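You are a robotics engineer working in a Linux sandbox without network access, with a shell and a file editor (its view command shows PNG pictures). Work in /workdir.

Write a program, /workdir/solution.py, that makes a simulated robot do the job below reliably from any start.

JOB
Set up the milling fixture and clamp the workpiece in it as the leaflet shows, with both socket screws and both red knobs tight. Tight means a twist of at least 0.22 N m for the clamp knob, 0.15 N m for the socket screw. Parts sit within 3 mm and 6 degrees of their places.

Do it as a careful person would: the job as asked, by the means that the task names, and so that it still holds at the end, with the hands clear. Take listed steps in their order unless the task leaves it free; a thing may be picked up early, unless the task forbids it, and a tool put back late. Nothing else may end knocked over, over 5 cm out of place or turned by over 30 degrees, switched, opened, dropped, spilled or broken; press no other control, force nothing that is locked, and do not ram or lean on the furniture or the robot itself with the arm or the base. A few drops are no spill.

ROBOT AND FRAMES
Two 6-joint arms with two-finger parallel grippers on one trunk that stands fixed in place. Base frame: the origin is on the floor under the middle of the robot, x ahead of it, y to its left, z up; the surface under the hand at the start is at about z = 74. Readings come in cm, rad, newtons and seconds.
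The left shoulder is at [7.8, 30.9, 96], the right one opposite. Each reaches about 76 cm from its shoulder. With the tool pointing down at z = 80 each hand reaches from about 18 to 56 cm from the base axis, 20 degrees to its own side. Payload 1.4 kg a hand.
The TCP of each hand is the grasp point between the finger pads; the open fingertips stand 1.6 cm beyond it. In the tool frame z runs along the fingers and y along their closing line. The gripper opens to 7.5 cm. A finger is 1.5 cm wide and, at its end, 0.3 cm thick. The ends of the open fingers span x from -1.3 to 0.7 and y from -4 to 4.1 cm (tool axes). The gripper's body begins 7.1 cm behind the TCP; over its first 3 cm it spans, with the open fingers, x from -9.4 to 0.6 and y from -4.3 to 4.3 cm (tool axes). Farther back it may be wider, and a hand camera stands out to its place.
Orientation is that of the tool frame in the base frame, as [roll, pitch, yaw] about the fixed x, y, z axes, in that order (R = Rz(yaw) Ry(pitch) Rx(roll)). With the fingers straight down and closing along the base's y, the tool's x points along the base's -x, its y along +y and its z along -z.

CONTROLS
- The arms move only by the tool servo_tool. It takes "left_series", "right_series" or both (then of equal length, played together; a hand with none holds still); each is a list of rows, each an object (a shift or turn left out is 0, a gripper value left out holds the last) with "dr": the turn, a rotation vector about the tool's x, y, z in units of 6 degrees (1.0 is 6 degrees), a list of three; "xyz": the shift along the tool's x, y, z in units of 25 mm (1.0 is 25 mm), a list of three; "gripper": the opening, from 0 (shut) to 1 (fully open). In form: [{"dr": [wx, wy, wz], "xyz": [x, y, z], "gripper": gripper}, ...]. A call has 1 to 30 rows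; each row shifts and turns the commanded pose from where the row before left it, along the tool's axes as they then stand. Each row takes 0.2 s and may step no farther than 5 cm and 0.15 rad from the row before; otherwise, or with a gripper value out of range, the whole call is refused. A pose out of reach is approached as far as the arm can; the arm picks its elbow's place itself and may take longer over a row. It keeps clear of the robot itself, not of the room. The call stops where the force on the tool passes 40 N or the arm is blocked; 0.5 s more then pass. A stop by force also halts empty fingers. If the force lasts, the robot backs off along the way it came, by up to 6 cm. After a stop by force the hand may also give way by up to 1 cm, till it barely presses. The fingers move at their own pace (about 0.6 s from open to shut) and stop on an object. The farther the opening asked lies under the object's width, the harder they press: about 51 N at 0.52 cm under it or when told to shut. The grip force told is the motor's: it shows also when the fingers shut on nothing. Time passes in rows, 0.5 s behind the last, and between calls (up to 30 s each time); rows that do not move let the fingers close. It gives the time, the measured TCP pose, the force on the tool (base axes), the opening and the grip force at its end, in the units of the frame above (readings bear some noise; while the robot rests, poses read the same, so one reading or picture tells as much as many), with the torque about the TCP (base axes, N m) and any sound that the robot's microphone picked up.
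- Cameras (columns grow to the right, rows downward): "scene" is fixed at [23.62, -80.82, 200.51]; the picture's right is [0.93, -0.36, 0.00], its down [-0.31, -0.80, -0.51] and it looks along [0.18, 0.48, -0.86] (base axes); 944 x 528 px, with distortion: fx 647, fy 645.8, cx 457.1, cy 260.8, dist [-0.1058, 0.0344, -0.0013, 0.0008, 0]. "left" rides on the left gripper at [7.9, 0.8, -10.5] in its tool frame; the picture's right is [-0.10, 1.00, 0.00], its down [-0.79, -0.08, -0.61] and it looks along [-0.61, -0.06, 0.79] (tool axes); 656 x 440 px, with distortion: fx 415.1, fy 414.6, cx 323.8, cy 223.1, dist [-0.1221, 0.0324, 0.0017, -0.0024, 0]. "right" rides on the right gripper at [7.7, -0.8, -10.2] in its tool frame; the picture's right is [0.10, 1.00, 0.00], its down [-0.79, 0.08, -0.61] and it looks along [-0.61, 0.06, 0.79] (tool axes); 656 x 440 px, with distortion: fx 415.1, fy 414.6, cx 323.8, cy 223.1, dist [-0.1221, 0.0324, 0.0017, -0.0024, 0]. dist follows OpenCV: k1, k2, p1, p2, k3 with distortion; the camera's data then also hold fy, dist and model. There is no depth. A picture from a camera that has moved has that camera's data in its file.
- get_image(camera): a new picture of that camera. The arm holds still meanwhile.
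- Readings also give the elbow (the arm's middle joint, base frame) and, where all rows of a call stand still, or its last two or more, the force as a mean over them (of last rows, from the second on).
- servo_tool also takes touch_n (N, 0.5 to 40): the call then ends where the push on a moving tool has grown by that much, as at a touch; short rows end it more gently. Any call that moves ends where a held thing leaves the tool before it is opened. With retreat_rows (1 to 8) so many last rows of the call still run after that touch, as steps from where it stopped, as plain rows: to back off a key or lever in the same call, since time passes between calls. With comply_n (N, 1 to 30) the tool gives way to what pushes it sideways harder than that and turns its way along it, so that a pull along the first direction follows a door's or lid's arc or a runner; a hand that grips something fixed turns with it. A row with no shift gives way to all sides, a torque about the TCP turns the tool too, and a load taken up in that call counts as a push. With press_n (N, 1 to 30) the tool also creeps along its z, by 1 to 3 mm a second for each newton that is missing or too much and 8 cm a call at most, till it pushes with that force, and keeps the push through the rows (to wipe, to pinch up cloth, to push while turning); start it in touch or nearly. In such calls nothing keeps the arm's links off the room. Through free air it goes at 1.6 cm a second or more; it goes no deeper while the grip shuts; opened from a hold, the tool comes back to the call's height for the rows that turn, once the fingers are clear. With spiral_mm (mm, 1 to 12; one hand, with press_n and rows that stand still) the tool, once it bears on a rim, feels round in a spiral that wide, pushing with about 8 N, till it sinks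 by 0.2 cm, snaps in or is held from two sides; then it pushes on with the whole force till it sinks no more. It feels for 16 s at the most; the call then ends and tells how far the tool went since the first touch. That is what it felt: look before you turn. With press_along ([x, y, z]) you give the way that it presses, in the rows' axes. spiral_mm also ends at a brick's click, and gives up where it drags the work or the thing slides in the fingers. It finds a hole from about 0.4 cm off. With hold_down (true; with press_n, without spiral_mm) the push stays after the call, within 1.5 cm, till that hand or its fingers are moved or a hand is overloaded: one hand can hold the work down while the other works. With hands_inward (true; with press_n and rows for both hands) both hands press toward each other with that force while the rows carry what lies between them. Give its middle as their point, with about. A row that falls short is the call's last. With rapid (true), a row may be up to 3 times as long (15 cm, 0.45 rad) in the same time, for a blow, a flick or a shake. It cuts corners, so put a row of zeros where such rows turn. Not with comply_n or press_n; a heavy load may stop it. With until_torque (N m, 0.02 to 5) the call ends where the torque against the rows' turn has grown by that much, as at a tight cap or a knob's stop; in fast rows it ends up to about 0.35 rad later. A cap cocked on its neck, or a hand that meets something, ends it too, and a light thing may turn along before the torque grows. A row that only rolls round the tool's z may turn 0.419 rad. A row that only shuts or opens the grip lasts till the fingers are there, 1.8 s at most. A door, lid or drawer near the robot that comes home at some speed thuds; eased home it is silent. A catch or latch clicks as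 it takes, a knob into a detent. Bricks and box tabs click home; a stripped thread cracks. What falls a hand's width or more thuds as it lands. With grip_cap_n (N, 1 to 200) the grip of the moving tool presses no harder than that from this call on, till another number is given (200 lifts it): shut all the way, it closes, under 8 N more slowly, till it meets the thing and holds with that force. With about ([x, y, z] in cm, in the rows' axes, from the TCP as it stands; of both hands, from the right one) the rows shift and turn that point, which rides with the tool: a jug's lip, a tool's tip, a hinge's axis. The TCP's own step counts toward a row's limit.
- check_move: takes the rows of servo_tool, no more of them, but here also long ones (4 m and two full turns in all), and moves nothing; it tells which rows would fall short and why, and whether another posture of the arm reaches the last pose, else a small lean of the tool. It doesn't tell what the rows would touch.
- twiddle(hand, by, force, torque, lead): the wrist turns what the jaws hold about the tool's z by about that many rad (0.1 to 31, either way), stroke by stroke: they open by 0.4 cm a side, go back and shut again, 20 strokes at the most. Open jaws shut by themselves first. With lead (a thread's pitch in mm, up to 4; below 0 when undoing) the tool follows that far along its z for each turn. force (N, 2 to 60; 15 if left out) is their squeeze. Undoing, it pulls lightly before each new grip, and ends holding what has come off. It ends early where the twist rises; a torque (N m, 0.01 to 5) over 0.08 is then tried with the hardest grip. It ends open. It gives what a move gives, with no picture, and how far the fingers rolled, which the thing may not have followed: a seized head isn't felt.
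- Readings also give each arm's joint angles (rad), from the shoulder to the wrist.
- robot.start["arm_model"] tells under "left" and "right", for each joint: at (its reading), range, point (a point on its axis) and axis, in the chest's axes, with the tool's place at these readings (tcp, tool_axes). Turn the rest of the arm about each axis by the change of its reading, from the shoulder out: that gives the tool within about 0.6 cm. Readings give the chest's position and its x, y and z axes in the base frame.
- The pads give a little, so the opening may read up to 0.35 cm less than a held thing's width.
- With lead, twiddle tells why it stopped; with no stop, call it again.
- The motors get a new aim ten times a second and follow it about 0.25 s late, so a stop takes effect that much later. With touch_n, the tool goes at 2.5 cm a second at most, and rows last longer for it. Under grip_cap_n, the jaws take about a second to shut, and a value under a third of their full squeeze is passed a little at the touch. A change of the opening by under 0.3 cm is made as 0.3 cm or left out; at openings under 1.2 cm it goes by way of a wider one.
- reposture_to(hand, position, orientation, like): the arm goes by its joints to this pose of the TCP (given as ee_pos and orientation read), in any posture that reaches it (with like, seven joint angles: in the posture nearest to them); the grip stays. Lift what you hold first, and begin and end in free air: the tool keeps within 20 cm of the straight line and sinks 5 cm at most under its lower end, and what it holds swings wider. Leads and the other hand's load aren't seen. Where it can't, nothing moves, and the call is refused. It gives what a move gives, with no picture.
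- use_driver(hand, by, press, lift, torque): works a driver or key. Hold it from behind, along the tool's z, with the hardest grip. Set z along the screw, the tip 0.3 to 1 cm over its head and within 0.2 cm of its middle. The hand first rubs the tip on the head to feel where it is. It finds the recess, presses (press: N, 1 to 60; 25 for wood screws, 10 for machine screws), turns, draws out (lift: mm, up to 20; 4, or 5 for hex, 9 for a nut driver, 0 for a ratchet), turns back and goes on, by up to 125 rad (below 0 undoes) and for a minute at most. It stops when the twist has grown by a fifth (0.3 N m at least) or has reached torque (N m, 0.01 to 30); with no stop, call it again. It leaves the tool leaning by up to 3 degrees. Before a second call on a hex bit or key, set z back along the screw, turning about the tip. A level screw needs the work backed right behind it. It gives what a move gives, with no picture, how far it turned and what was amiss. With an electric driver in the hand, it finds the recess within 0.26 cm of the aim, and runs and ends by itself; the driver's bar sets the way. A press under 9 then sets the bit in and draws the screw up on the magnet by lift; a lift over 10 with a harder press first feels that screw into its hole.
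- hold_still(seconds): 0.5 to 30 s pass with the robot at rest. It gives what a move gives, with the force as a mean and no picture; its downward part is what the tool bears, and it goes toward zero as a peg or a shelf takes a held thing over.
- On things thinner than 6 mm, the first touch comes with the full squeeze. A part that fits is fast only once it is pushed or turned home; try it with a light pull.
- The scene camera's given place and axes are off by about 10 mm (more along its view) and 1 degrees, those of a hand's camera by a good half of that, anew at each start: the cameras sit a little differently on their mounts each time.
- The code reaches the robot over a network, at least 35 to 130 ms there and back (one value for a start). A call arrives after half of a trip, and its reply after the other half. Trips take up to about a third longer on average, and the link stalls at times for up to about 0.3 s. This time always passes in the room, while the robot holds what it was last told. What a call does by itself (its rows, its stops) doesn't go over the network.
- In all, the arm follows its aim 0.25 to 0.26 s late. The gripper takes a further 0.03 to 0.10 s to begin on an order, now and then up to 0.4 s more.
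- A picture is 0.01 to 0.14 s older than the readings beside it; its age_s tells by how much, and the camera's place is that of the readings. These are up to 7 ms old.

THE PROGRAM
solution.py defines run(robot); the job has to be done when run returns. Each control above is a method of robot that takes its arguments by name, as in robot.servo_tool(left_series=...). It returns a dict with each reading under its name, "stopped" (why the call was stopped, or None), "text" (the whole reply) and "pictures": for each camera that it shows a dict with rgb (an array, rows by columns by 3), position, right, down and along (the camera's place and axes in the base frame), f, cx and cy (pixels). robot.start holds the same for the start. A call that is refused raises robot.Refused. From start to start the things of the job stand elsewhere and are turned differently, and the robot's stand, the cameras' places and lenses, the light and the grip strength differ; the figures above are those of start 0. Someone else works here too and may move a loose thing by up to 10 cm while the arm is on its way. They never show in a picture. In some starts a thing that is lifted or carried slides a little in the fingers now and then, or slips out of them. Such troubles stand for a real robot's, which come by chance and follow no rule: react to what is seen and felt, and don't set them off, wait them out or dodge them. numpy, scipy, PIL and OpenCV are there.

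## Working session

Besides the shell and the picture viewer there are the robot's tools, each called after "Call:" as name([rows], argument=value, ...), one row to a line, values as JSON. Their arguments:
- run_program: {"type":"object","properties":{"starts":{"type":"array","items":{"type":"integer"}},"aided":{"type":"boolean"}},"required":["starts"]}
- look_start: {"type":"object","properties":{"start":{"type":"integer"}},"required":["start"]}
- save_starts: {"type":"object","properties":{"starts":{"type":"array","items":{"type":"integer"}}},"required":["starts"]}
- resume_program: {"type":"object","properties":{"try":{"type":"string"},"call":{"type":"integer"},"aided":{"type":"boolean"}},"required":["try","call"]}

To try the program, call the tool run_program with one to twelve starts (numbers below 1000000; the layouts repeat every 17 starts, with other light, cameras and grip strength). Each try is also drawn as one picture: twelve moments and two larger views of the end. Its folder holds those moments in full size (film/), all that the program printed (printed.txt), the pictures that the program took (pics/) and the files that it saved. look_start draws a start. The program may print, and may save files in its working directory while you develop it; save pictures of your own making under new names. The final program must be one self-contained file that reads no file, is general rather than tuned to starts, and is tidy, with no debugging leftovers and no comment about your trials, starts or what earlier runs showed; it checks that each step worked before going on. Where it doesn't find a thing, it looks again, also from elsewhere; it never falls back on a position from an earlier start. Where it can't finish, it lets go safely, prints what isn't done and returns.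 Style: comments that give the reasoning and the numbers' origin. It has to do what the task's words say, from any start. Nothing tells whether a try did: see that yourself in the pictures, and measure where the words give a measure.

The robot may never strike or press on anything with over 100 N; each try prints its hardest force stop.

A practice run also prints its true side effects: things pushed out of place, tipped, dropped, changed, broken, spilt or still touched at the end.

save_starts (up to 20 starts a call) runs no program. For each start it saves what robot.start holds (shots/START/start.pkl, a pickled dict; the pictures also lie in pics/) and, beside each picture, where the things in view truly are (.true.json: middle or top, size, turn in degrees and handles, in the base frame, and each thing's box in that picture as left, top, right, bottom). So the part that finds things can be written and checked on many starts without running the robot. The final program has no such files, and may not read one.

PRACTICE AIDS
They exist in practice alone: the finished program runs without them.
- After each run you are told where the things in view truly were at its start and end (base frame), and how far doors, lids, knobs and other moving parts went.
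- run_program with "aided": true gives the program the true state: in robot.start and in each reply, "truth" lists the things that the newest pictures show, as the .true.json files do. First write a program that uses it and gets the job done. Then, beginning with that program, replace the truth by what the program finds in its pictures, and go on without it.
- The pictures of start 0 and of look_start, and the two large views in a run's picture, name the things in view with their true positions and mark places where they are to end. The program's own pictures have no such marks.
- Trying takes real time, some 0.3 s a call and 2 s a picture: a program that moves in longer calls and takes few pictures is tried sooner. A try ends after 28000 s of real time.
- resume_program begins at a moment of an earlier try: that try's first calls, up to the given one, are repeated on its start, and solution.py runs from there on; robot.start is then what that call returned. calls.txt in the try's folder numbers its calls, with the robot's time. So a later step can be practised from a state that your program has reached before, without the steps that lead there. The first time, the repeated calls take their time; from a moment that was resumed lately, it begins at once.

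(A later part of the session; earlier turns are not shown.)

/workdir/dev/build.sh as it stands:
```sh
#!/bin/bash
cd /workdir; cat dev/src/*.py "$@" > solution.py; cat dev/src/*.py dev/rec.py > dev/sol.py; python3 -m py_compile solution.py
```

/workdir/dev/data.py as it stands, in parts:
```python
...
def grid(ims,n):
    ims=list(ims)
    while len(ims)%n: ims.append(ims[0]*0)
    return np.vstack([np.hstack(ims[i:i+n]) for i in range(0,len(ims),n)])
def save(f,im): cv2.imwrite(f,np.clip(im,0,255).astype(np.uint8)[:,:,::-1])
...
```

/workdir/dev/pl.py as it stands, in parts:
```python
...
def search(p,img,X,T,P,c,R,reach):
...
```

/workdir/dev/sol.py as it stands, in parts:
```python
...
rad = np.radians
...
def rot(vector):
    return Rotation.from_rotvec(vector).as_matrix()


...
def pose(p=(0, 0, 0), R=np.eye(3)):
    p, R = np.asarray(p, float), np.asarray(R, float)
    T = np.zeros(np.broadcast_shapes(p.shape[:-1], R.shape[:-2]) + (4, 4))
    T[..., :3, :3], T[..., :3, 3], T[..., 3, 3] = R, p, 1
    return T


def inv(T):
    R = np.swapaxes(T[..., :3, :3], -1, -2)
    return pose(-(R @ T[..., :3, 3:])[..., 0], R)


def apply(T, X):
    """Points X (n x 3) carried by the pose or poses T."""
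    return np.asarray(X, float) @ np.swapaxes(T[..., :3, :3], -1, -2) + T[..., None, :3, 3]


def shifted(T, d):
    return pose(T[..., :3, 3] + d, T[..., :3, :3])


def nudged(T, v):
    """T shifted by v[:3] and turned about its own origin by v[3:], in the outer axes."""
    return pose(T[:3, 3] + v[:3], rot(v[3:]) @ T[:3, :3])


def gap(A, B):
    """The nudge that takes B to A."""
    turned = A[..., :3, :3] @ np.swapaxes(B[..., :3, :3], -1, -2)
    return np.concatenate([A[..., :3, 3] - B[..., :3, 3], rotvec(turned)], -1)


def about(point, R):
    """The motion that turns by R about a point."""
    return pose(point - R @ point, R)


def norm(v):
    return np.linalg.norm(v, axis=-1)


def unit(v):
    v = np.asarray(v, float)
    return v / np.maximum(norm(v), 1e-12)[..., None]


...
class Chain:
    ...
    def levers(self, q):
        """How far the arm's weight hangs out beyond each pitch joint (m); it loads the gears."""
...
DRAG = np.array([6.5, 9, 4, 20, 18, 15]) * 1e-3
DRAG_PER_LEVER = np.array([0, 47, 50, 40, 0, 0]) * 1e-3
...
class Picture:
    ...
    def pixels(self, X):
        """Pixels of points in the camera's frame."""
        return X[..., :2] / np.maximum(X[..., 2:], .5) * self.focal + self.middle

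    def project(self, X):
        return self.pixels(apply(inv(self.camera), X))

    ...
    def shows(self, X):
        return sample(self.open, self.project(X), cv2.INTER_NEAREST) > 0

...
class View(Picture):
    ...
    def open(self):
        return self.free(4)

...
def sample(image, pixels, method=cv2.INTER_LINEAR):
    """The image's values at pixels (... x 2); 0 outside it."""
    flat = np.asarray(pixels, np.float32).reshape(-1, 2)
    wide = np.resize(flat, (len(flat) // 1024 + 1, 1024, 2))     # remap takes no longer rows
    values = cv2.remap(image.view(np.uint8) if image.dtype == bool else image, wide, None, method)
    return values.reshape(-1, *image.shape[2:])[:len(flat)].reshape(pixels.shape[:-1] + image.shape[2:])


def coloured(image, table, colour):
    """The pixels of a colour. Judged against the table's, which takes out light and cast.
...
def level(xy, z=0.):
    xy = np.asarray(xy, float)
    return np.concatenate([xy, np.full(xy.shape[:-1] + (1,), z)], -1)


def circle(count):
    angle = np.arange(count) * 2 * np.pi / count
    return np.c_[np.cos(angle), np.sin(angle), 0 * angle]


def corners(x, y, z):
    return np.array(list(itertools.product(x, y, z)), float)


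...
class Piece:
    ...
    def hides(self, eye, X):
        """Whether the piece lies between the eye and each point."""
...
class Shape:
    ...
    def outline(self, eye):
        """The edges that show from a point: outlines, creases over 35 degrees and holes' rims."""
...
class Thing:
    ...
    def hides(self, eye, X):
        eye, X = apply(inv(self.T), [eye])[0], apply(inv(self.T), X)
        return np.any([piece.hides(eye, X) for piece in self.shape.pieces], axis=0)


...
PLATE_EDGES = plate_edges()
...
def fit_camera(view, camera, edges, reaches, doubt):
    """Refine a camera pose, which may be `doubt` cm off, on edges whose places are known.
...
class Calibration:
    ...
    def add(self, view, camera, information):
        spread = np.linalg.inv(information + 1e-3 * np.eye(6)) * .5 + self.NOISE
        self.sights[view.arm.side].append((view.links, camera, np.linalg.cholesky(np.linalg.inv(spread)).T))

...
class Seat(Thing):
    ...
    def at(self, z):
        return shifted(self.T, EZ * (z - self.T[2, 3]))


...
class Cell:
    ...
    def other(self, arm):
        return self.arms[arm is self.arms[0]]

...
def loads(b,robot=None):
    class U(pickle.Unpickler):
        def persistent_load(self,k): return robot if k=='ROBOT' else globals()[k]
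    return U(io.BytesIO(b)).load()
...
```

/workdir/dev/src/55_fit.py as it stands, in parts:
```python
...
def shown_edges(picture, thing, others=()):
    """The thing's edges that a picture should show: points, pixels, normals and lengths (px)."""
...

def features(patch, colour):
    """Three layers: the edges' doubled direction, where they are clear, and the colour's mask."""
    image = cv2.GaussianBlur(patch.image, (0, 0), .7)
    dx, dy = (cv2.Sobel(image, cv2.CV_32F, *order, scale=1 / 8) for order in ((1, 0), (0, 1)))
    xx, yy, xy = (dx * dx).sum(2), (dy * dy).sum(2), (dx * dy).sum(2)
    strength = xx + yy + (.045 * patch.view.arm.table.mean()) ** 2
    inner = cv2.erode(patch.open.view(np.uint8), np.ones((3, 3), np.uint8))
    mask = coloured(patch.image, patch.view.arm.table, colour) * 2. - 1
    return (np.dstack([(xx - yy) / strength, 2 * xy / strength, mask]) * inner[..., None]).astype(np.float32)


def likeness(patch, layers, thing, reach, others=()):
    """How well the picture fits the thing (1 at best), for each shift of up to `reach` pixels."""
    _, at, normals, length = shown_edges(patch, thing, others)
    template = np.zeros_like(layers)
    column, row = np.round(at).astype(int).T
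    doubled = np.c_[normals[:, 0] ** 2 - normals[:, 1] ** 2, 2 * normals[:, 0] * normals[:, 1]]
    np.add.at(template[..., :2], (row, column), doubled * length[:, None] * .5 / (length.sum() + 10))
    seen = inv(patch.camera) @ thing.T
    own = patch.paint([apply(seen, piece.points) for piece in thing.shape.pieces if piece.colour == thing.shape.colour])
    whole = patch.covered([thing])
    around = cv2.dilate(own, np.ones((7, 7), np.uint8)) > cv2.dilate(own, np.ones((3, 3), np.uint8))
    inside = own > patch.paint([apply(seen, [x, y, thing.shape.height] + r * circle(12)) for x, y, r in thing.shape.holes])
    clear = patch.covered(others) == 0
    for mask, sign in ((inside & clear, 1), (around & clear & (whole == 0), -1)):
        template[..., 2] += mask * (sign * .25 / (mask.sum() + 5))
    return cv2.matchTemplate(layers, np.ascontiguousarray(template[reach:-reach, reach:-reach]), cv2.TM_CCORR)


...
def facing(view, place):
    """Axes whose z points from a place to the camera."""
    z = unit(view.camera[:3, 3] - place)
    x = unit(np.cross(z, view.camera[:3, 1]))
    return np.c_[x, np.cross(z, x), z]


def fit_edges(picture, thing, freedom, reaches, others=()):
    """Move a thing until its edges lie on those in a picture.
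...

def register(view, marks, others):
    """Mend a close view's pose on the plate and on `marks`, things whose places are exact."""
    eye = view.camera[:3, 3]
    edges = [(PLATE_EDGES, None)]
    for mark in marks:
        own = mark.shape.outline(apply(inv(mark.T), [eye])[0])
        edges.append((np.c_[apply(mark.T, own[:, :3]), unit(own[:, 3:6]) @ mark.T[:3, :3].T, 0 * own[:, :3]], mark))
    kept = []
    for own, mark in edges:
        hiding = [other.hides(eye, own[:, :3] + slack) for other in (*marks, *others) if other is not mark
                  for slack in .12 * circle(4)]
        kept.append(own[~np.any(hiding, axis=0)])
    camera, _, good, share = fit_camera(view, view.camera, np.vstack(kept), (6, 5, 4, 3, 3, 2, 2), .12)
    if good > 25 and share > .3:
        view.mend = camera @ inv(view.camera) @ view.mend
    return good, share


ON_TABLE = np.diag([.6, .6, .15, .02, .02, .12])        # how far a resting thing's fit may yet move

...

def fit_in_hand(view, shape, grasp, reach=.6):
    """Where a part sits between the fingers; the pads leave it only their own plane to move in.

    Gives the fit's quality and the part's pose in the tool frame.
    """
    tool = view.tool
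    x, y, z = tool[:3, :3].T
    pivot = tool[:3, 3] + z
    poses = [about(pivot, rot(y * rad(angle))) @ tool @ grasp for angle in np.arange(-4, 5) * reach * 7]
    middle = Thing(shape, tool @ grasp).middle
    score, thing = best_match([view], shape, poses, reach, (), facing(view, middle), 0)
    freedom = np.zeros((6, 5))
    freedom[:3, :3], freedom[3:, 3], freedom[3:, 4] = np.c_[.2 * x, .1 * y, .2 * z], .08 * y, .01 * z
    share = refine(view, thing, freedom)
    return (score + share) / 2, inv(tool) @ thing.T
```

View /workdir/v/a.png

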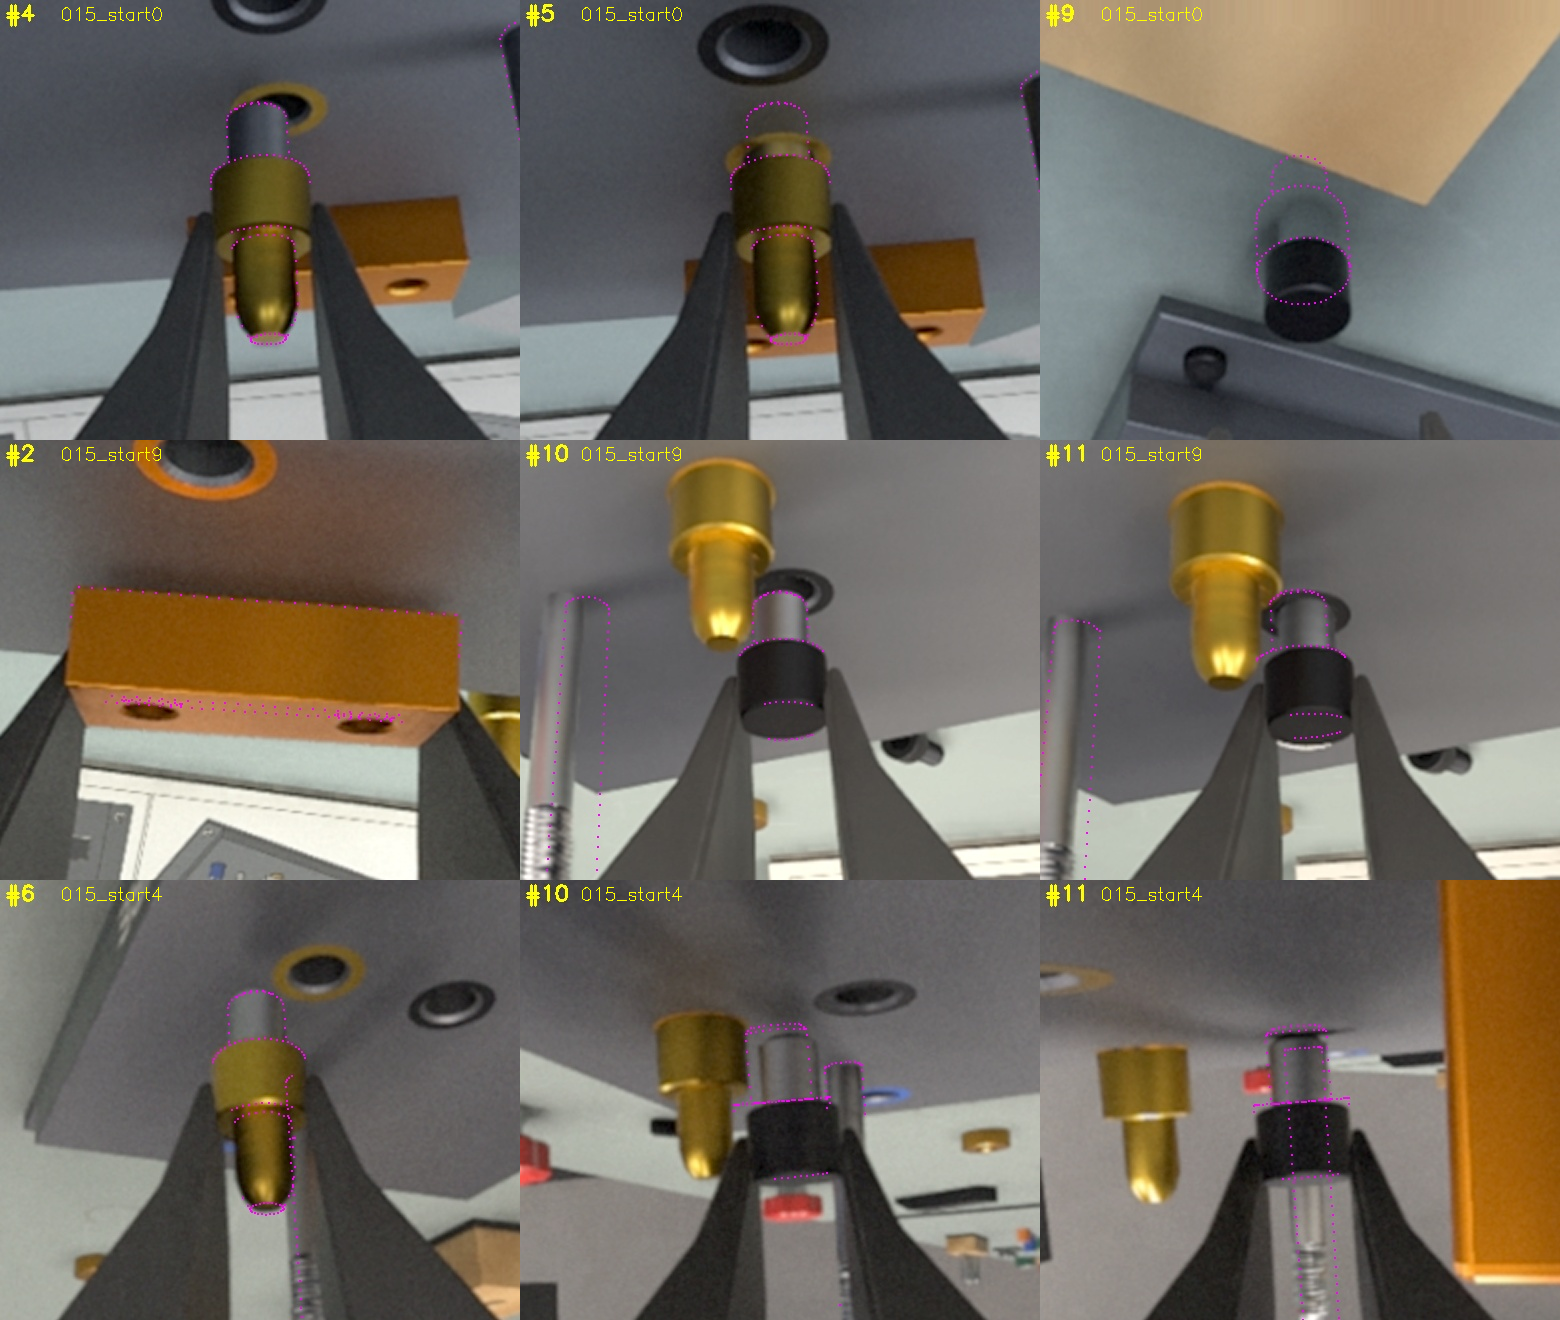

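```bash
cd /workdir && python3 - <<'E'
s=open('dev/src/55_fit.py').read()
a=s.index("def features("); b=s.index("def likeness(")
s=s[:a]+'''def edge_field(image, table):
    """Two layers: the edges' doubled direction, at full length where they are clear."""
    dx, dy = (cv2.Sobel(image, cv2.CV_32F, *order, scale=1 / 8) for order in ((1, 0), (0, 1)))
    xx, yy, xy = (dx * dx).sum(2), (dy * dy).sum(2), (dx * dy).sum(2)
    return (np.dstack([xx - yy, 2 * xy]) / (xx + yy + (.045 * table.mean()) ** 2)[..., None]).astype(np.float32)


def doubled(normals):
    return np.stack([normals[..., 0] ** 2 - normals[..., 1] ** 2, 2 * normals[..., 0] * normals[..., 1]], -1)


def features(patch, colour):
    """Three layers: the edge field and the colour's mask."""
    table = patch.view.arm.table
    inner = cv2.erode(patch.open.view(np.uint8), np.ones((3, 3), np.uint8))
    layers = np.dstack([edge_field(cv2.GaussianBlur(patch.image, (0, 0), .7), table), coloured(patch.image, table, colour) * 2. - 1])
    return (layers * inner[..., None]).astype(np.float32)


'''+s[b:]
s=s.replace("""    doubled = np.c_[normals[:, 0] ** 2 - normals[:, 1] ** 2, 2 * normals[:, 0] * normals[:, 1]]
    np.add.at(template[..., :2], (row, column), doubled * length""","""    np.add.at(template[..., :2], (row, column), doubled(normals) * length""")
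a=s.index("def register("); b=s.index("ON_TABLE = ")
s=s[:a]+'''def register(view, marks, others, near):
    """Mend a close view's pose on the plate and on `marks`, things whose places are exact.

    Edges count the more the closer they are to the point `near`. Tells whether it worked.
    """
    camera = view.camera
    eye = camera[:3, 3]
    edges = [(PLATE_EDGES, None)]
    for mark in marks:
        own = mark.shape.outline(apply(inv(mark.T), [eye])[0])
        edges.append((np.c_[apply(mark.T, own[:, :3]), unit(own[:, 3:6]) @ mark.T[:3, :3].T, 0 * own[:, :3]], mark))
    edges = np.vstack([own[~np.any([other.hides(eye, own[:, :3] + slack) for other in (*marks, *others)
                                    if other is not mark for slack in .12 * circle(4)], axis=0)] for own, mark in edges])
    edges = edges[view.shows(edges[:, :3]) & (edges[:, 2] > -.05)]
    # First the shift across the line of sight is searched for, as the calibration may be 5 mm off here.
    X, steps = apply(inv(camera), edges[:, :3]), np.arange(-.6, .61, .04)
    normals = unit(view.project(edges[:, :3] + .01 * edges[:, 3:6]) - view.pixels(X))[:, ::-1] * [-1, 1]
    shifts = corners(steps, steps, (-.3, 0, .3)) @ (camera[:3, :3].T @ facing(view, near)).T
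    field = cv2.GaussianBlur(edge_field(view.image, view.arm.table) * view.open[..., None], (0, 0), 1)
    weight = 1 / (1 + (norm(edges[:, :3] - near) / 8) ** 2)
    score = (sample(field, view.pixels(X - shifts[:, None])) * doubled(normals)).sum(2) @ weight
    shift = shifts[(score * (1 - .3 * norm(shifts) ** 2)).argmax()]
    camera, information, good, share = fit_camera(view, camera @ pose(shift), edges, (4, 4, 3, 3, 2, 2), .12)
    if good > 25 and share > .3:
        view.mend = camera @ inv(view.camera) @ view.mend
    return good, share


'''+s[b:]
a=s.index("def fit_in_hand(")
s=s[:a]+'''def fit_in_hand(view, shape, grasp, others=()):
    """Where a part sits between the fingers; the pads leave it only their own plane to move in.

    Gives the share of its edges that agree, and its pose in the tool frame.
    """
    tool = view.tool
    x, y, z = tool[:3, :3].T
    pivot = tool[:3, 3] + z
    across = np.cross(y, unit(pivot - view.camera[:3, 3]))
    field = cv2.GaussianBlur(edge_field(view.image, view.arm.table) * view.open[..., None], (0, 0), 1)
    freedom = np.zeros((6, 5))
    freedom[:3, :3], freedom[3:, 3], freedom[3:, 4] = np.c_[.15 * x, .03 * y, .15 * z], .05 * y, .005 * z
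    steps, fits = np.arange(-.8, .81, .04), []
    for angle in rad(np.arange(-30, 31, 5)):
        thing = Thing(shape, about(pivot, rot(y * angle)) @ tool @ grasp)
        X, _, normals, length = shown_edges(view, thing, others)
        found = (sample(field, view.project(X + steps[:, None, None] * across)) * doubled(normals)).sum(2)
        score = found @ length / (length.sum() + 10) * (1 - .4 * abs(steps))
        thing.T = shifted(thing.T, steps[score.argmax()] * across)
        fits.append((score.max() * (1 - .5 * abs(angle)), angle, thing))
    rated = []
    for _, angle, thing in sorted(fits, key=lambda fit: -fit[0] - (abs(fit[1]) < .01))[:4]:
        share = fit_edges(view, thing, freedom, (5, 4, 4, 3, 3, 2, 2, 2), others)
        change = gap(thing.T, tool @ grasp)
        rated.append((share - .3 * norm(change[3:]) - .05 * norm(change[:3]), share, inv(tool) @ thing.T))
    return max(rated, key=lambda fit: fit[0])[1:]


'''
open('dev/src/55_fit.py','w').write(s)
E
dev/build.sh; cat >> dev/data.py <<'E'
def ck(run,n):
    return loads(open(f'/workdir/runs/{run}/ck_{n}.pkl','rb').read())
def vw(run,k):
    return loads(open(f'/workdir/runs/{run}/v_{k}.pkl','rb').read())
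def drawn(view,things,extra=None,txt='',size=(260,220)):
    im=cv2.resize(view.rgb,None,fx=2,fy=2,interpolation=cv2.INTER_CUBIC); im=(255*(im/255.)**.7).astype(np.uint8)
    for t in things:
        for u,v in shown_edges(view,t)[1]*2+.5: im[max(int(v),0):int(v)+2,max(int(u),0):int(u)+2]=(255,0,255)
    if extra is not None:
        for u,v in view.project(extra[view.shows(extra)])*2+.5: im[max(int(v),0):int(v)+2,max(int(u),0):int(u)+2]=(0,255,0)
    u,v=(view.project([things[0].middle])[0]*2).astype(int); a,b=size
    u,v=np.clip(u,a,im.shape[1]-a),np.clip(v,b,im.shape[0]-b)
    im=np.ascontiguousarray(im[v-b:v+b,u-a:u+a]); cv2.putText(im,txt,(5,20),0,.6,(255,255,0),2); return im
E
cat > dev/u.py <<'E'
from data import *
import re,time
ims=[]
for run,want in (('015_start0',(5,)),('015_start9',(2,10,11,14)),('015_start4',(6,10,11,14))):
    n=None; first=None
    for line in open(f'runs/{run}/dev.txt'):
        if m:=re.search(r'== ck (\d+)',line): c=ck(run,m[1]); first=None
        if m:=re.search(r'hand q.*#(\d+)',line):
            v,th=vw(run,m[1]); t=th[0]; g=inv(v.tool)@t.T
            if first is None:
                ch=np.array(re.search(r'\[(.*?)\]',line)[1].split(),float)*[1,1,1,1/57,1/57,1/57]
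                first=nudged(g,-ch) if float(re.search(r'q (\S+)',line)[1])>.35 else g
            v.mend=np.eye(4); t0=time.time()
            q,g=fit_in_hand(v,t.shape,first,[c.plate]); t.T=v.tool@g; b=t.T.copy()
            marks=c.studs+c.exact
            r=register(v,marks,[t]+[o for o in c.things if o not in marks and o is not c.plate],level(t.T[:2,3])); t.T=v.tool@g
            print(run[-2:],m[1],t.shape.name[-6:],f'{q:.2f}',gap(g,first)*[1,1,1,57,57,57],r[0],round(r[1],2),t.T[:3,3]-b[:3,3],t.T[:3,3],f'{time.time()-t0:.1f}s')
            if int(m[1]) in want: ims.append(drawn(v,[t]+marks,PLATE_EDGES[:,:3],run+' '+m[1]))
save('v/a.png',grid(ims,3))
E
python3 dev/u.py
```

```text
t0 2  block 0.73 [ 0.07  0.01 -0.02 -0.   -0.12 -0.02] 139 0.66 [-0.18  0.21 -0.06] [5.44 4.59 0.08] 0.2s
t0 4 er pin 0.76 [ 0.05  0.01 -0.06  0.    0.85  0.02] 207 0.58 [0.13 0.05 0.  ] [0.69 3.41 0.64] 0.2s
t0 5 er pin 0.67 [ 0.    0.01 -0.05  0.   -0.26  0.  ] 117 0.38 [0.1  0.05 0.05] [ 1.48  3.81 -0.73] 0.2s
t0 6 er pin 0.77 [ 0.05  0.01 -0.11 -0.   -0.1  -0.05] 173 0.58 [0.15 0.03 0.1 ] [2.04 3.64 0.1 ] 0.2s
t0 8 er pin 0.89 [ 0.05  0.02 -0.01 -0.   -0.61  0.33] 163 0.48 [ 0.08  0.03 -0.06] [-2.25 -3.95  0.43] 0.2s
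t9 2  block 0.88 [-0.18  0.    0.09  0.   -2.31 -0.42] 101 0.61 [-0.1   0.18 -0.07] [6.11 4.9  0.27] 0.2s
t9 4 er pin 0.63 [-0.12  0.01  0.09  0.   -0.18 -0.08] 218 0.65 [0.1  0.07 0.11] [1.53 3.85 0.56] 0.2s
t9 6 er pin 0.71 [-0.29 -0.01  0.03  0.    0.83 -0.04] 186 0.7 [0.08 0.14 0.06] [-1.92 -4.26  0.69] 0.2s
t9 8 button 0.82 [ 0.2  -0.04 -0.11 -0.    1.95  0.  ] 274 0.6 [0.09 0.04 0.06] [-1.63  4.61  0.46] 0.2s
t9 10 button 0.77 [-0.09 -0.03  0.02  0.    0.33  0.  ] 247 0.48 [0.24 0.36 0.09] [ 1.09 -3.85  0.47] 0.3s
t9 11 button 0.73 [ 0.1  -0.02 -0.18 -0.    3.84  0.  ] 270 0.54 [0.11 0.15 0.14] [ 1.5  -3.74 -0.16] 0.3s
t9 12 button 0.91 [-0.23 -0.03  0.14 -0.   -2.83 -0.  ] 229 0.48 [0.15 0.12 0.14] [ 2.7  -3.96  0.02] 0.3s
t9 13 button 0.90 [-0.19 -0.03  0.11  0.   -2.08 -0.01] 234 0.48 [0.16 0.13 0.16] [ 3.06 -4.07  0.03] 0.3s
t9 14 button 0.89 [-0.24 -0.04  0.15 -0.   -2.65 -0.01] 225 0.48 [0.16 0.17 0.17] [ 3.12 -4.21  0.03] 0.3s
t9 15 button 0.83 [-0.16 -0.03  0.07 -0.   -1.34 -0.01] 232 0.49 [0.16 0.13 0.15] [ 3.05 -4.21  0.04] 0.3s
t4 2  block 0.93 [ 0.    0.01 -0.    0.   -0.28  0.16] 123 0.75 [-0.14  0.07 -0.1 ] [5.93 4.69 0.51] 0.2s
t4 4 er pin 0.25 [ 0.59  0.02  0.31 -0.    1.22  0.02] 210 0.64 [ 0.02  0.07 -0.13] [0.96 3.74 0.28] 0.2s
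t4 6 er pin 0.67 [ 0.03  0.01  0.04 -0.    1.42  0.03] 122 0.52 [0.13 0.17 0.02] [-2.74 -4.02  0.81] 0.2s
t4 8 button 0.71 [ 0.05 -0.01 -0.12  0.    1.69 -0.06] 100 0.38 [-0.07 -0.04 -0.12] [-1.76  3.36  0.73] 0.2s
t4 10 button 0.87 [ 0.11 -0.01 -0.09  0.    0.28 -0.03] 175 0.45 [ 0.17  0.17 -0.02] [ 0.15 -3.66  0.56] 0.2s
t4 11 button 0.90 [ 0.05 -0.02  0.02 -0.    0.41 -0.01] 110 0.33 [0.24 0.23 0.03] [ 1.23 -4.25  0.12] 0.2s
t4 12 button 0.86 [ 0.02 -0.01  0.06 -0.   -0.01 -0.02] 121 0.37 [0.03 0.01 0.02] [ 1.21 -4.63  0.12] 0.3s
t4 13 button 0.87 [ 0.03 -0.01  0.05 -0.   -0.11 -0.01] 101 0.3 [-0.03  0.    0.05] [ 1.23 -4.56  0.17] 0.2s
t4 14 button 0.88 [ 0.06 -0.01  0.02  0.    0.48 -0.03] 140 0.37 [ 0.05  0.02 -0.  ] [ 1.36 -4.38  0.03] 0.3s
t4 15 button 0.90 [ 0.08 -0.01 -0.01 -0.    0.55  0.  ] 83 0.25 [0. 0. 0.] [ 1.22 -4.55  0.15] 0.2s
```

View /workdir/v/a.png

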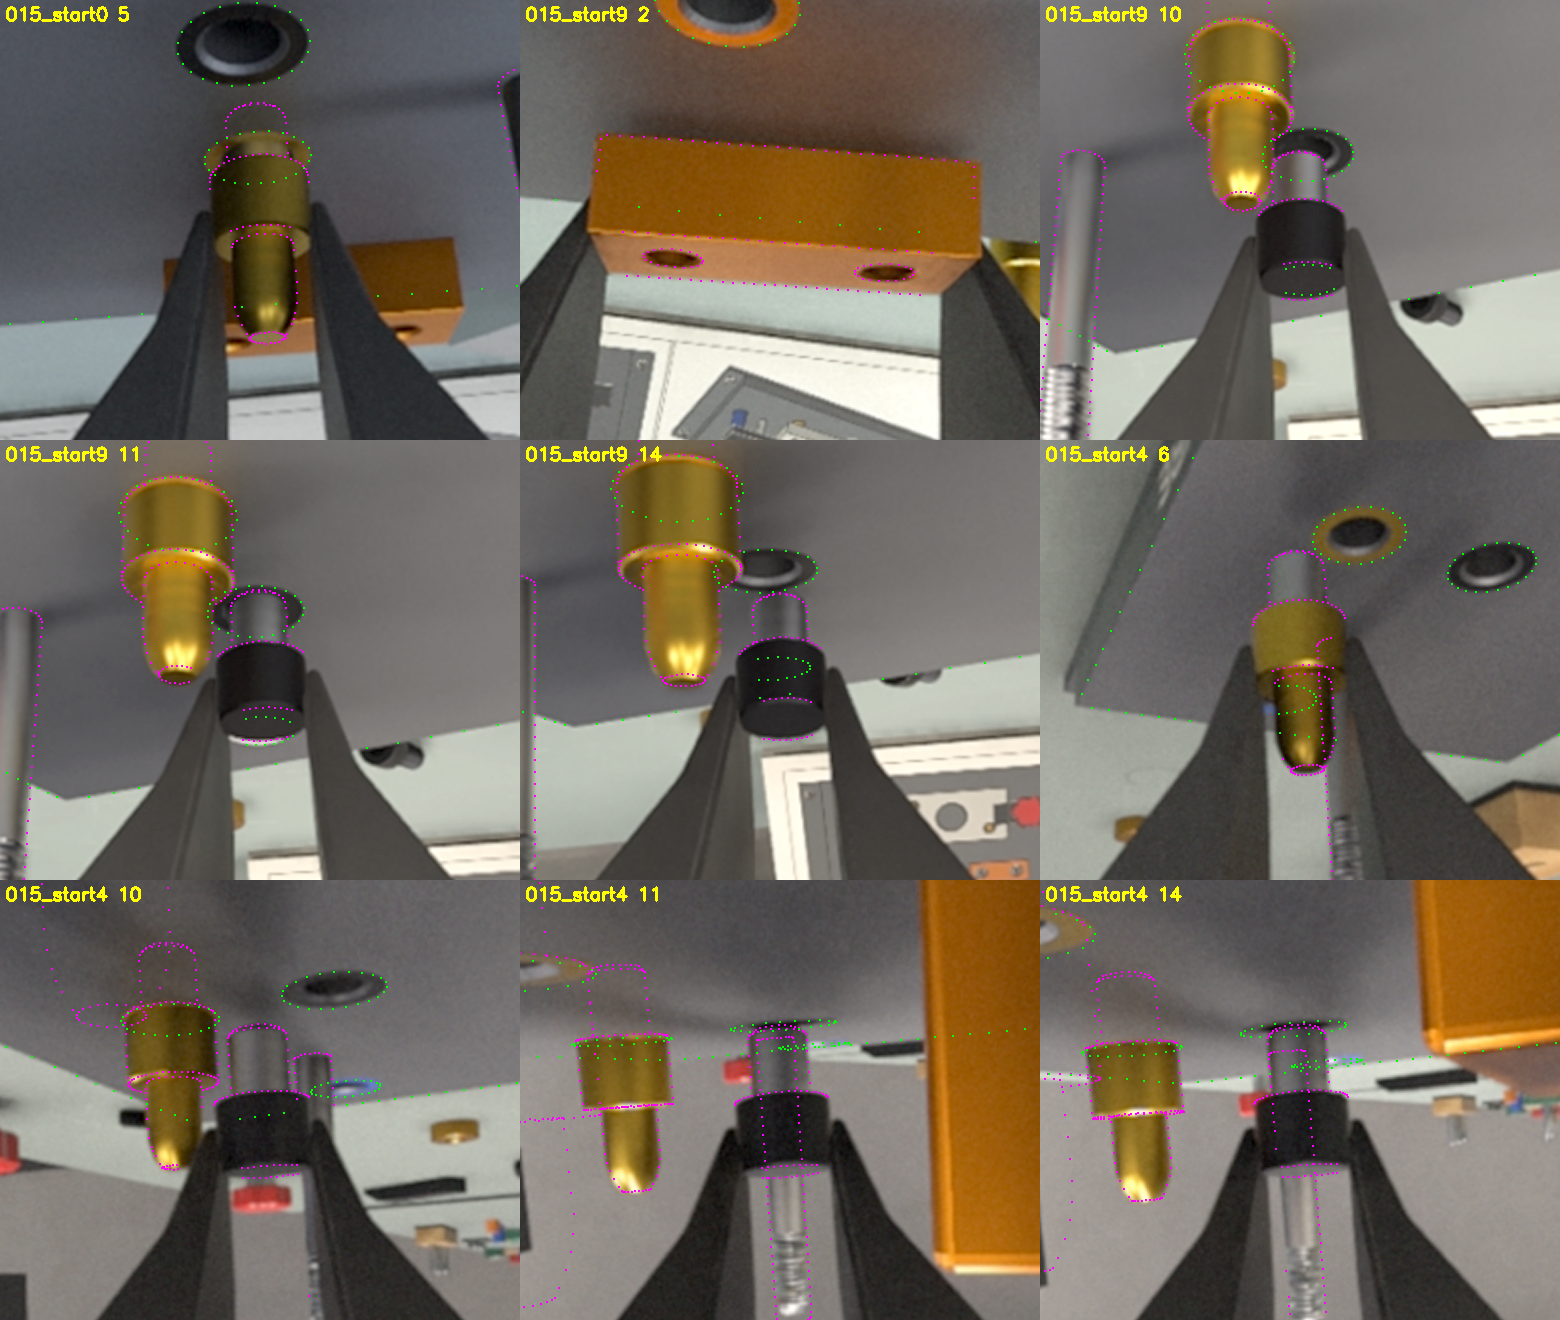

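```bash
cd /workdir && cat > dev/u.py <<'E'
from data import *
import re
M=[];D=[]
for run in ('015_start0','015_start9','015_start4'):
    prev=''
    for line in open(f'runs/{run}/dev.txt'):
        if (m:=re.search(r'#(\d+)',line)) and 'probe' not in prev and 'STOP' not in prev:
            v,th=vw(run,m[1]); a=v.arm; lev=a.chain.levers(a.q); drag=DRAG+DRAG_PER_LEVER*abs(lev)
            M.append((a.q-a.goal)*a.way*1e3); D.append(drag*1e3); print(M[-1].round(),a.way,gap(a.tool(),a.tool(a.goal))[:3]) if len(M)<14 else 0
        prev=line
print(np.mean(M,0),np.std(M,0),np.mean(D,0))
E
python3 dev/u.py
```

```text
[ 3.  6. -0. -2.  1.  2.] [ 1.  1.  1. -1. -1. -1.] [-0.12  0.1  -0.22]
[ 6. -4. 35.  9.  0. -0.] [ 1.  1.  1. -1. -1. -1.] [-0.87 -0.2  -0.83]
[19.  4. -1. -2. 10.  8.] [-1.  1. -1. -1.  1.  1.] [-0.4  -0.74 -0.21]
[18.  0. 14.  3.  2.  5.] [-1.  1.  1. -1.  1.  1.] [-0.84 -0.47 -0.39]
[ 2. -1.  1. -7. -2.  4.] [ 1.  1.  1. -1. -1. -1.] [-0.13  0.18 -0.12]
[14.  3.  4. -8.  1.  1.] [-1.  1.  1. -1.  1.  1.] [-0.77 -0.24 -0.46]
[3. 2. 7. 2. 0. 1.] [ 1. -1.  1.  1. -1. -1.] [-0.22  0.21 -0.1 ]
[ 14.  -1.  -6.   4.  -8. -10.] [ 1.  1. -1. -1.  1.  1.] [-0.25  0.5  -0.16]
[  6.  12.  -5. -14.  -5.   1.] [ 1.  1.  1. -1. -1. -1.] [-0.54  0.14 -0.7 ]
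[ 5. 11.  2.  3.  3.  5.] [-1.  1.  1. -1. -1. -1.] [-0.24 -0.24 -0.55]
[ 2. 15. -9. -8. -3. -2.] [-1.  1.  1. -1.  1.  1.] [-0.18 -0.05 -0.52]
[17.  2.  9.  4. -2.  3.] [ 1.  1.  1. -1. -1. -1.] [ 0.13  1.01 -0.38]
[14. 11. -5. -8. -0.  4.] [-1.  1.  1. -1. -1. -1.] [-0.62 -0.44 -0.47]
[10.26  2.15  6.16  0.62  0.99  1.58] [ 7.17  8.13 14.05  9.08  4.43  3.66] [ 6.5  33.37 16.95 21.69 18.   15.  ]
```

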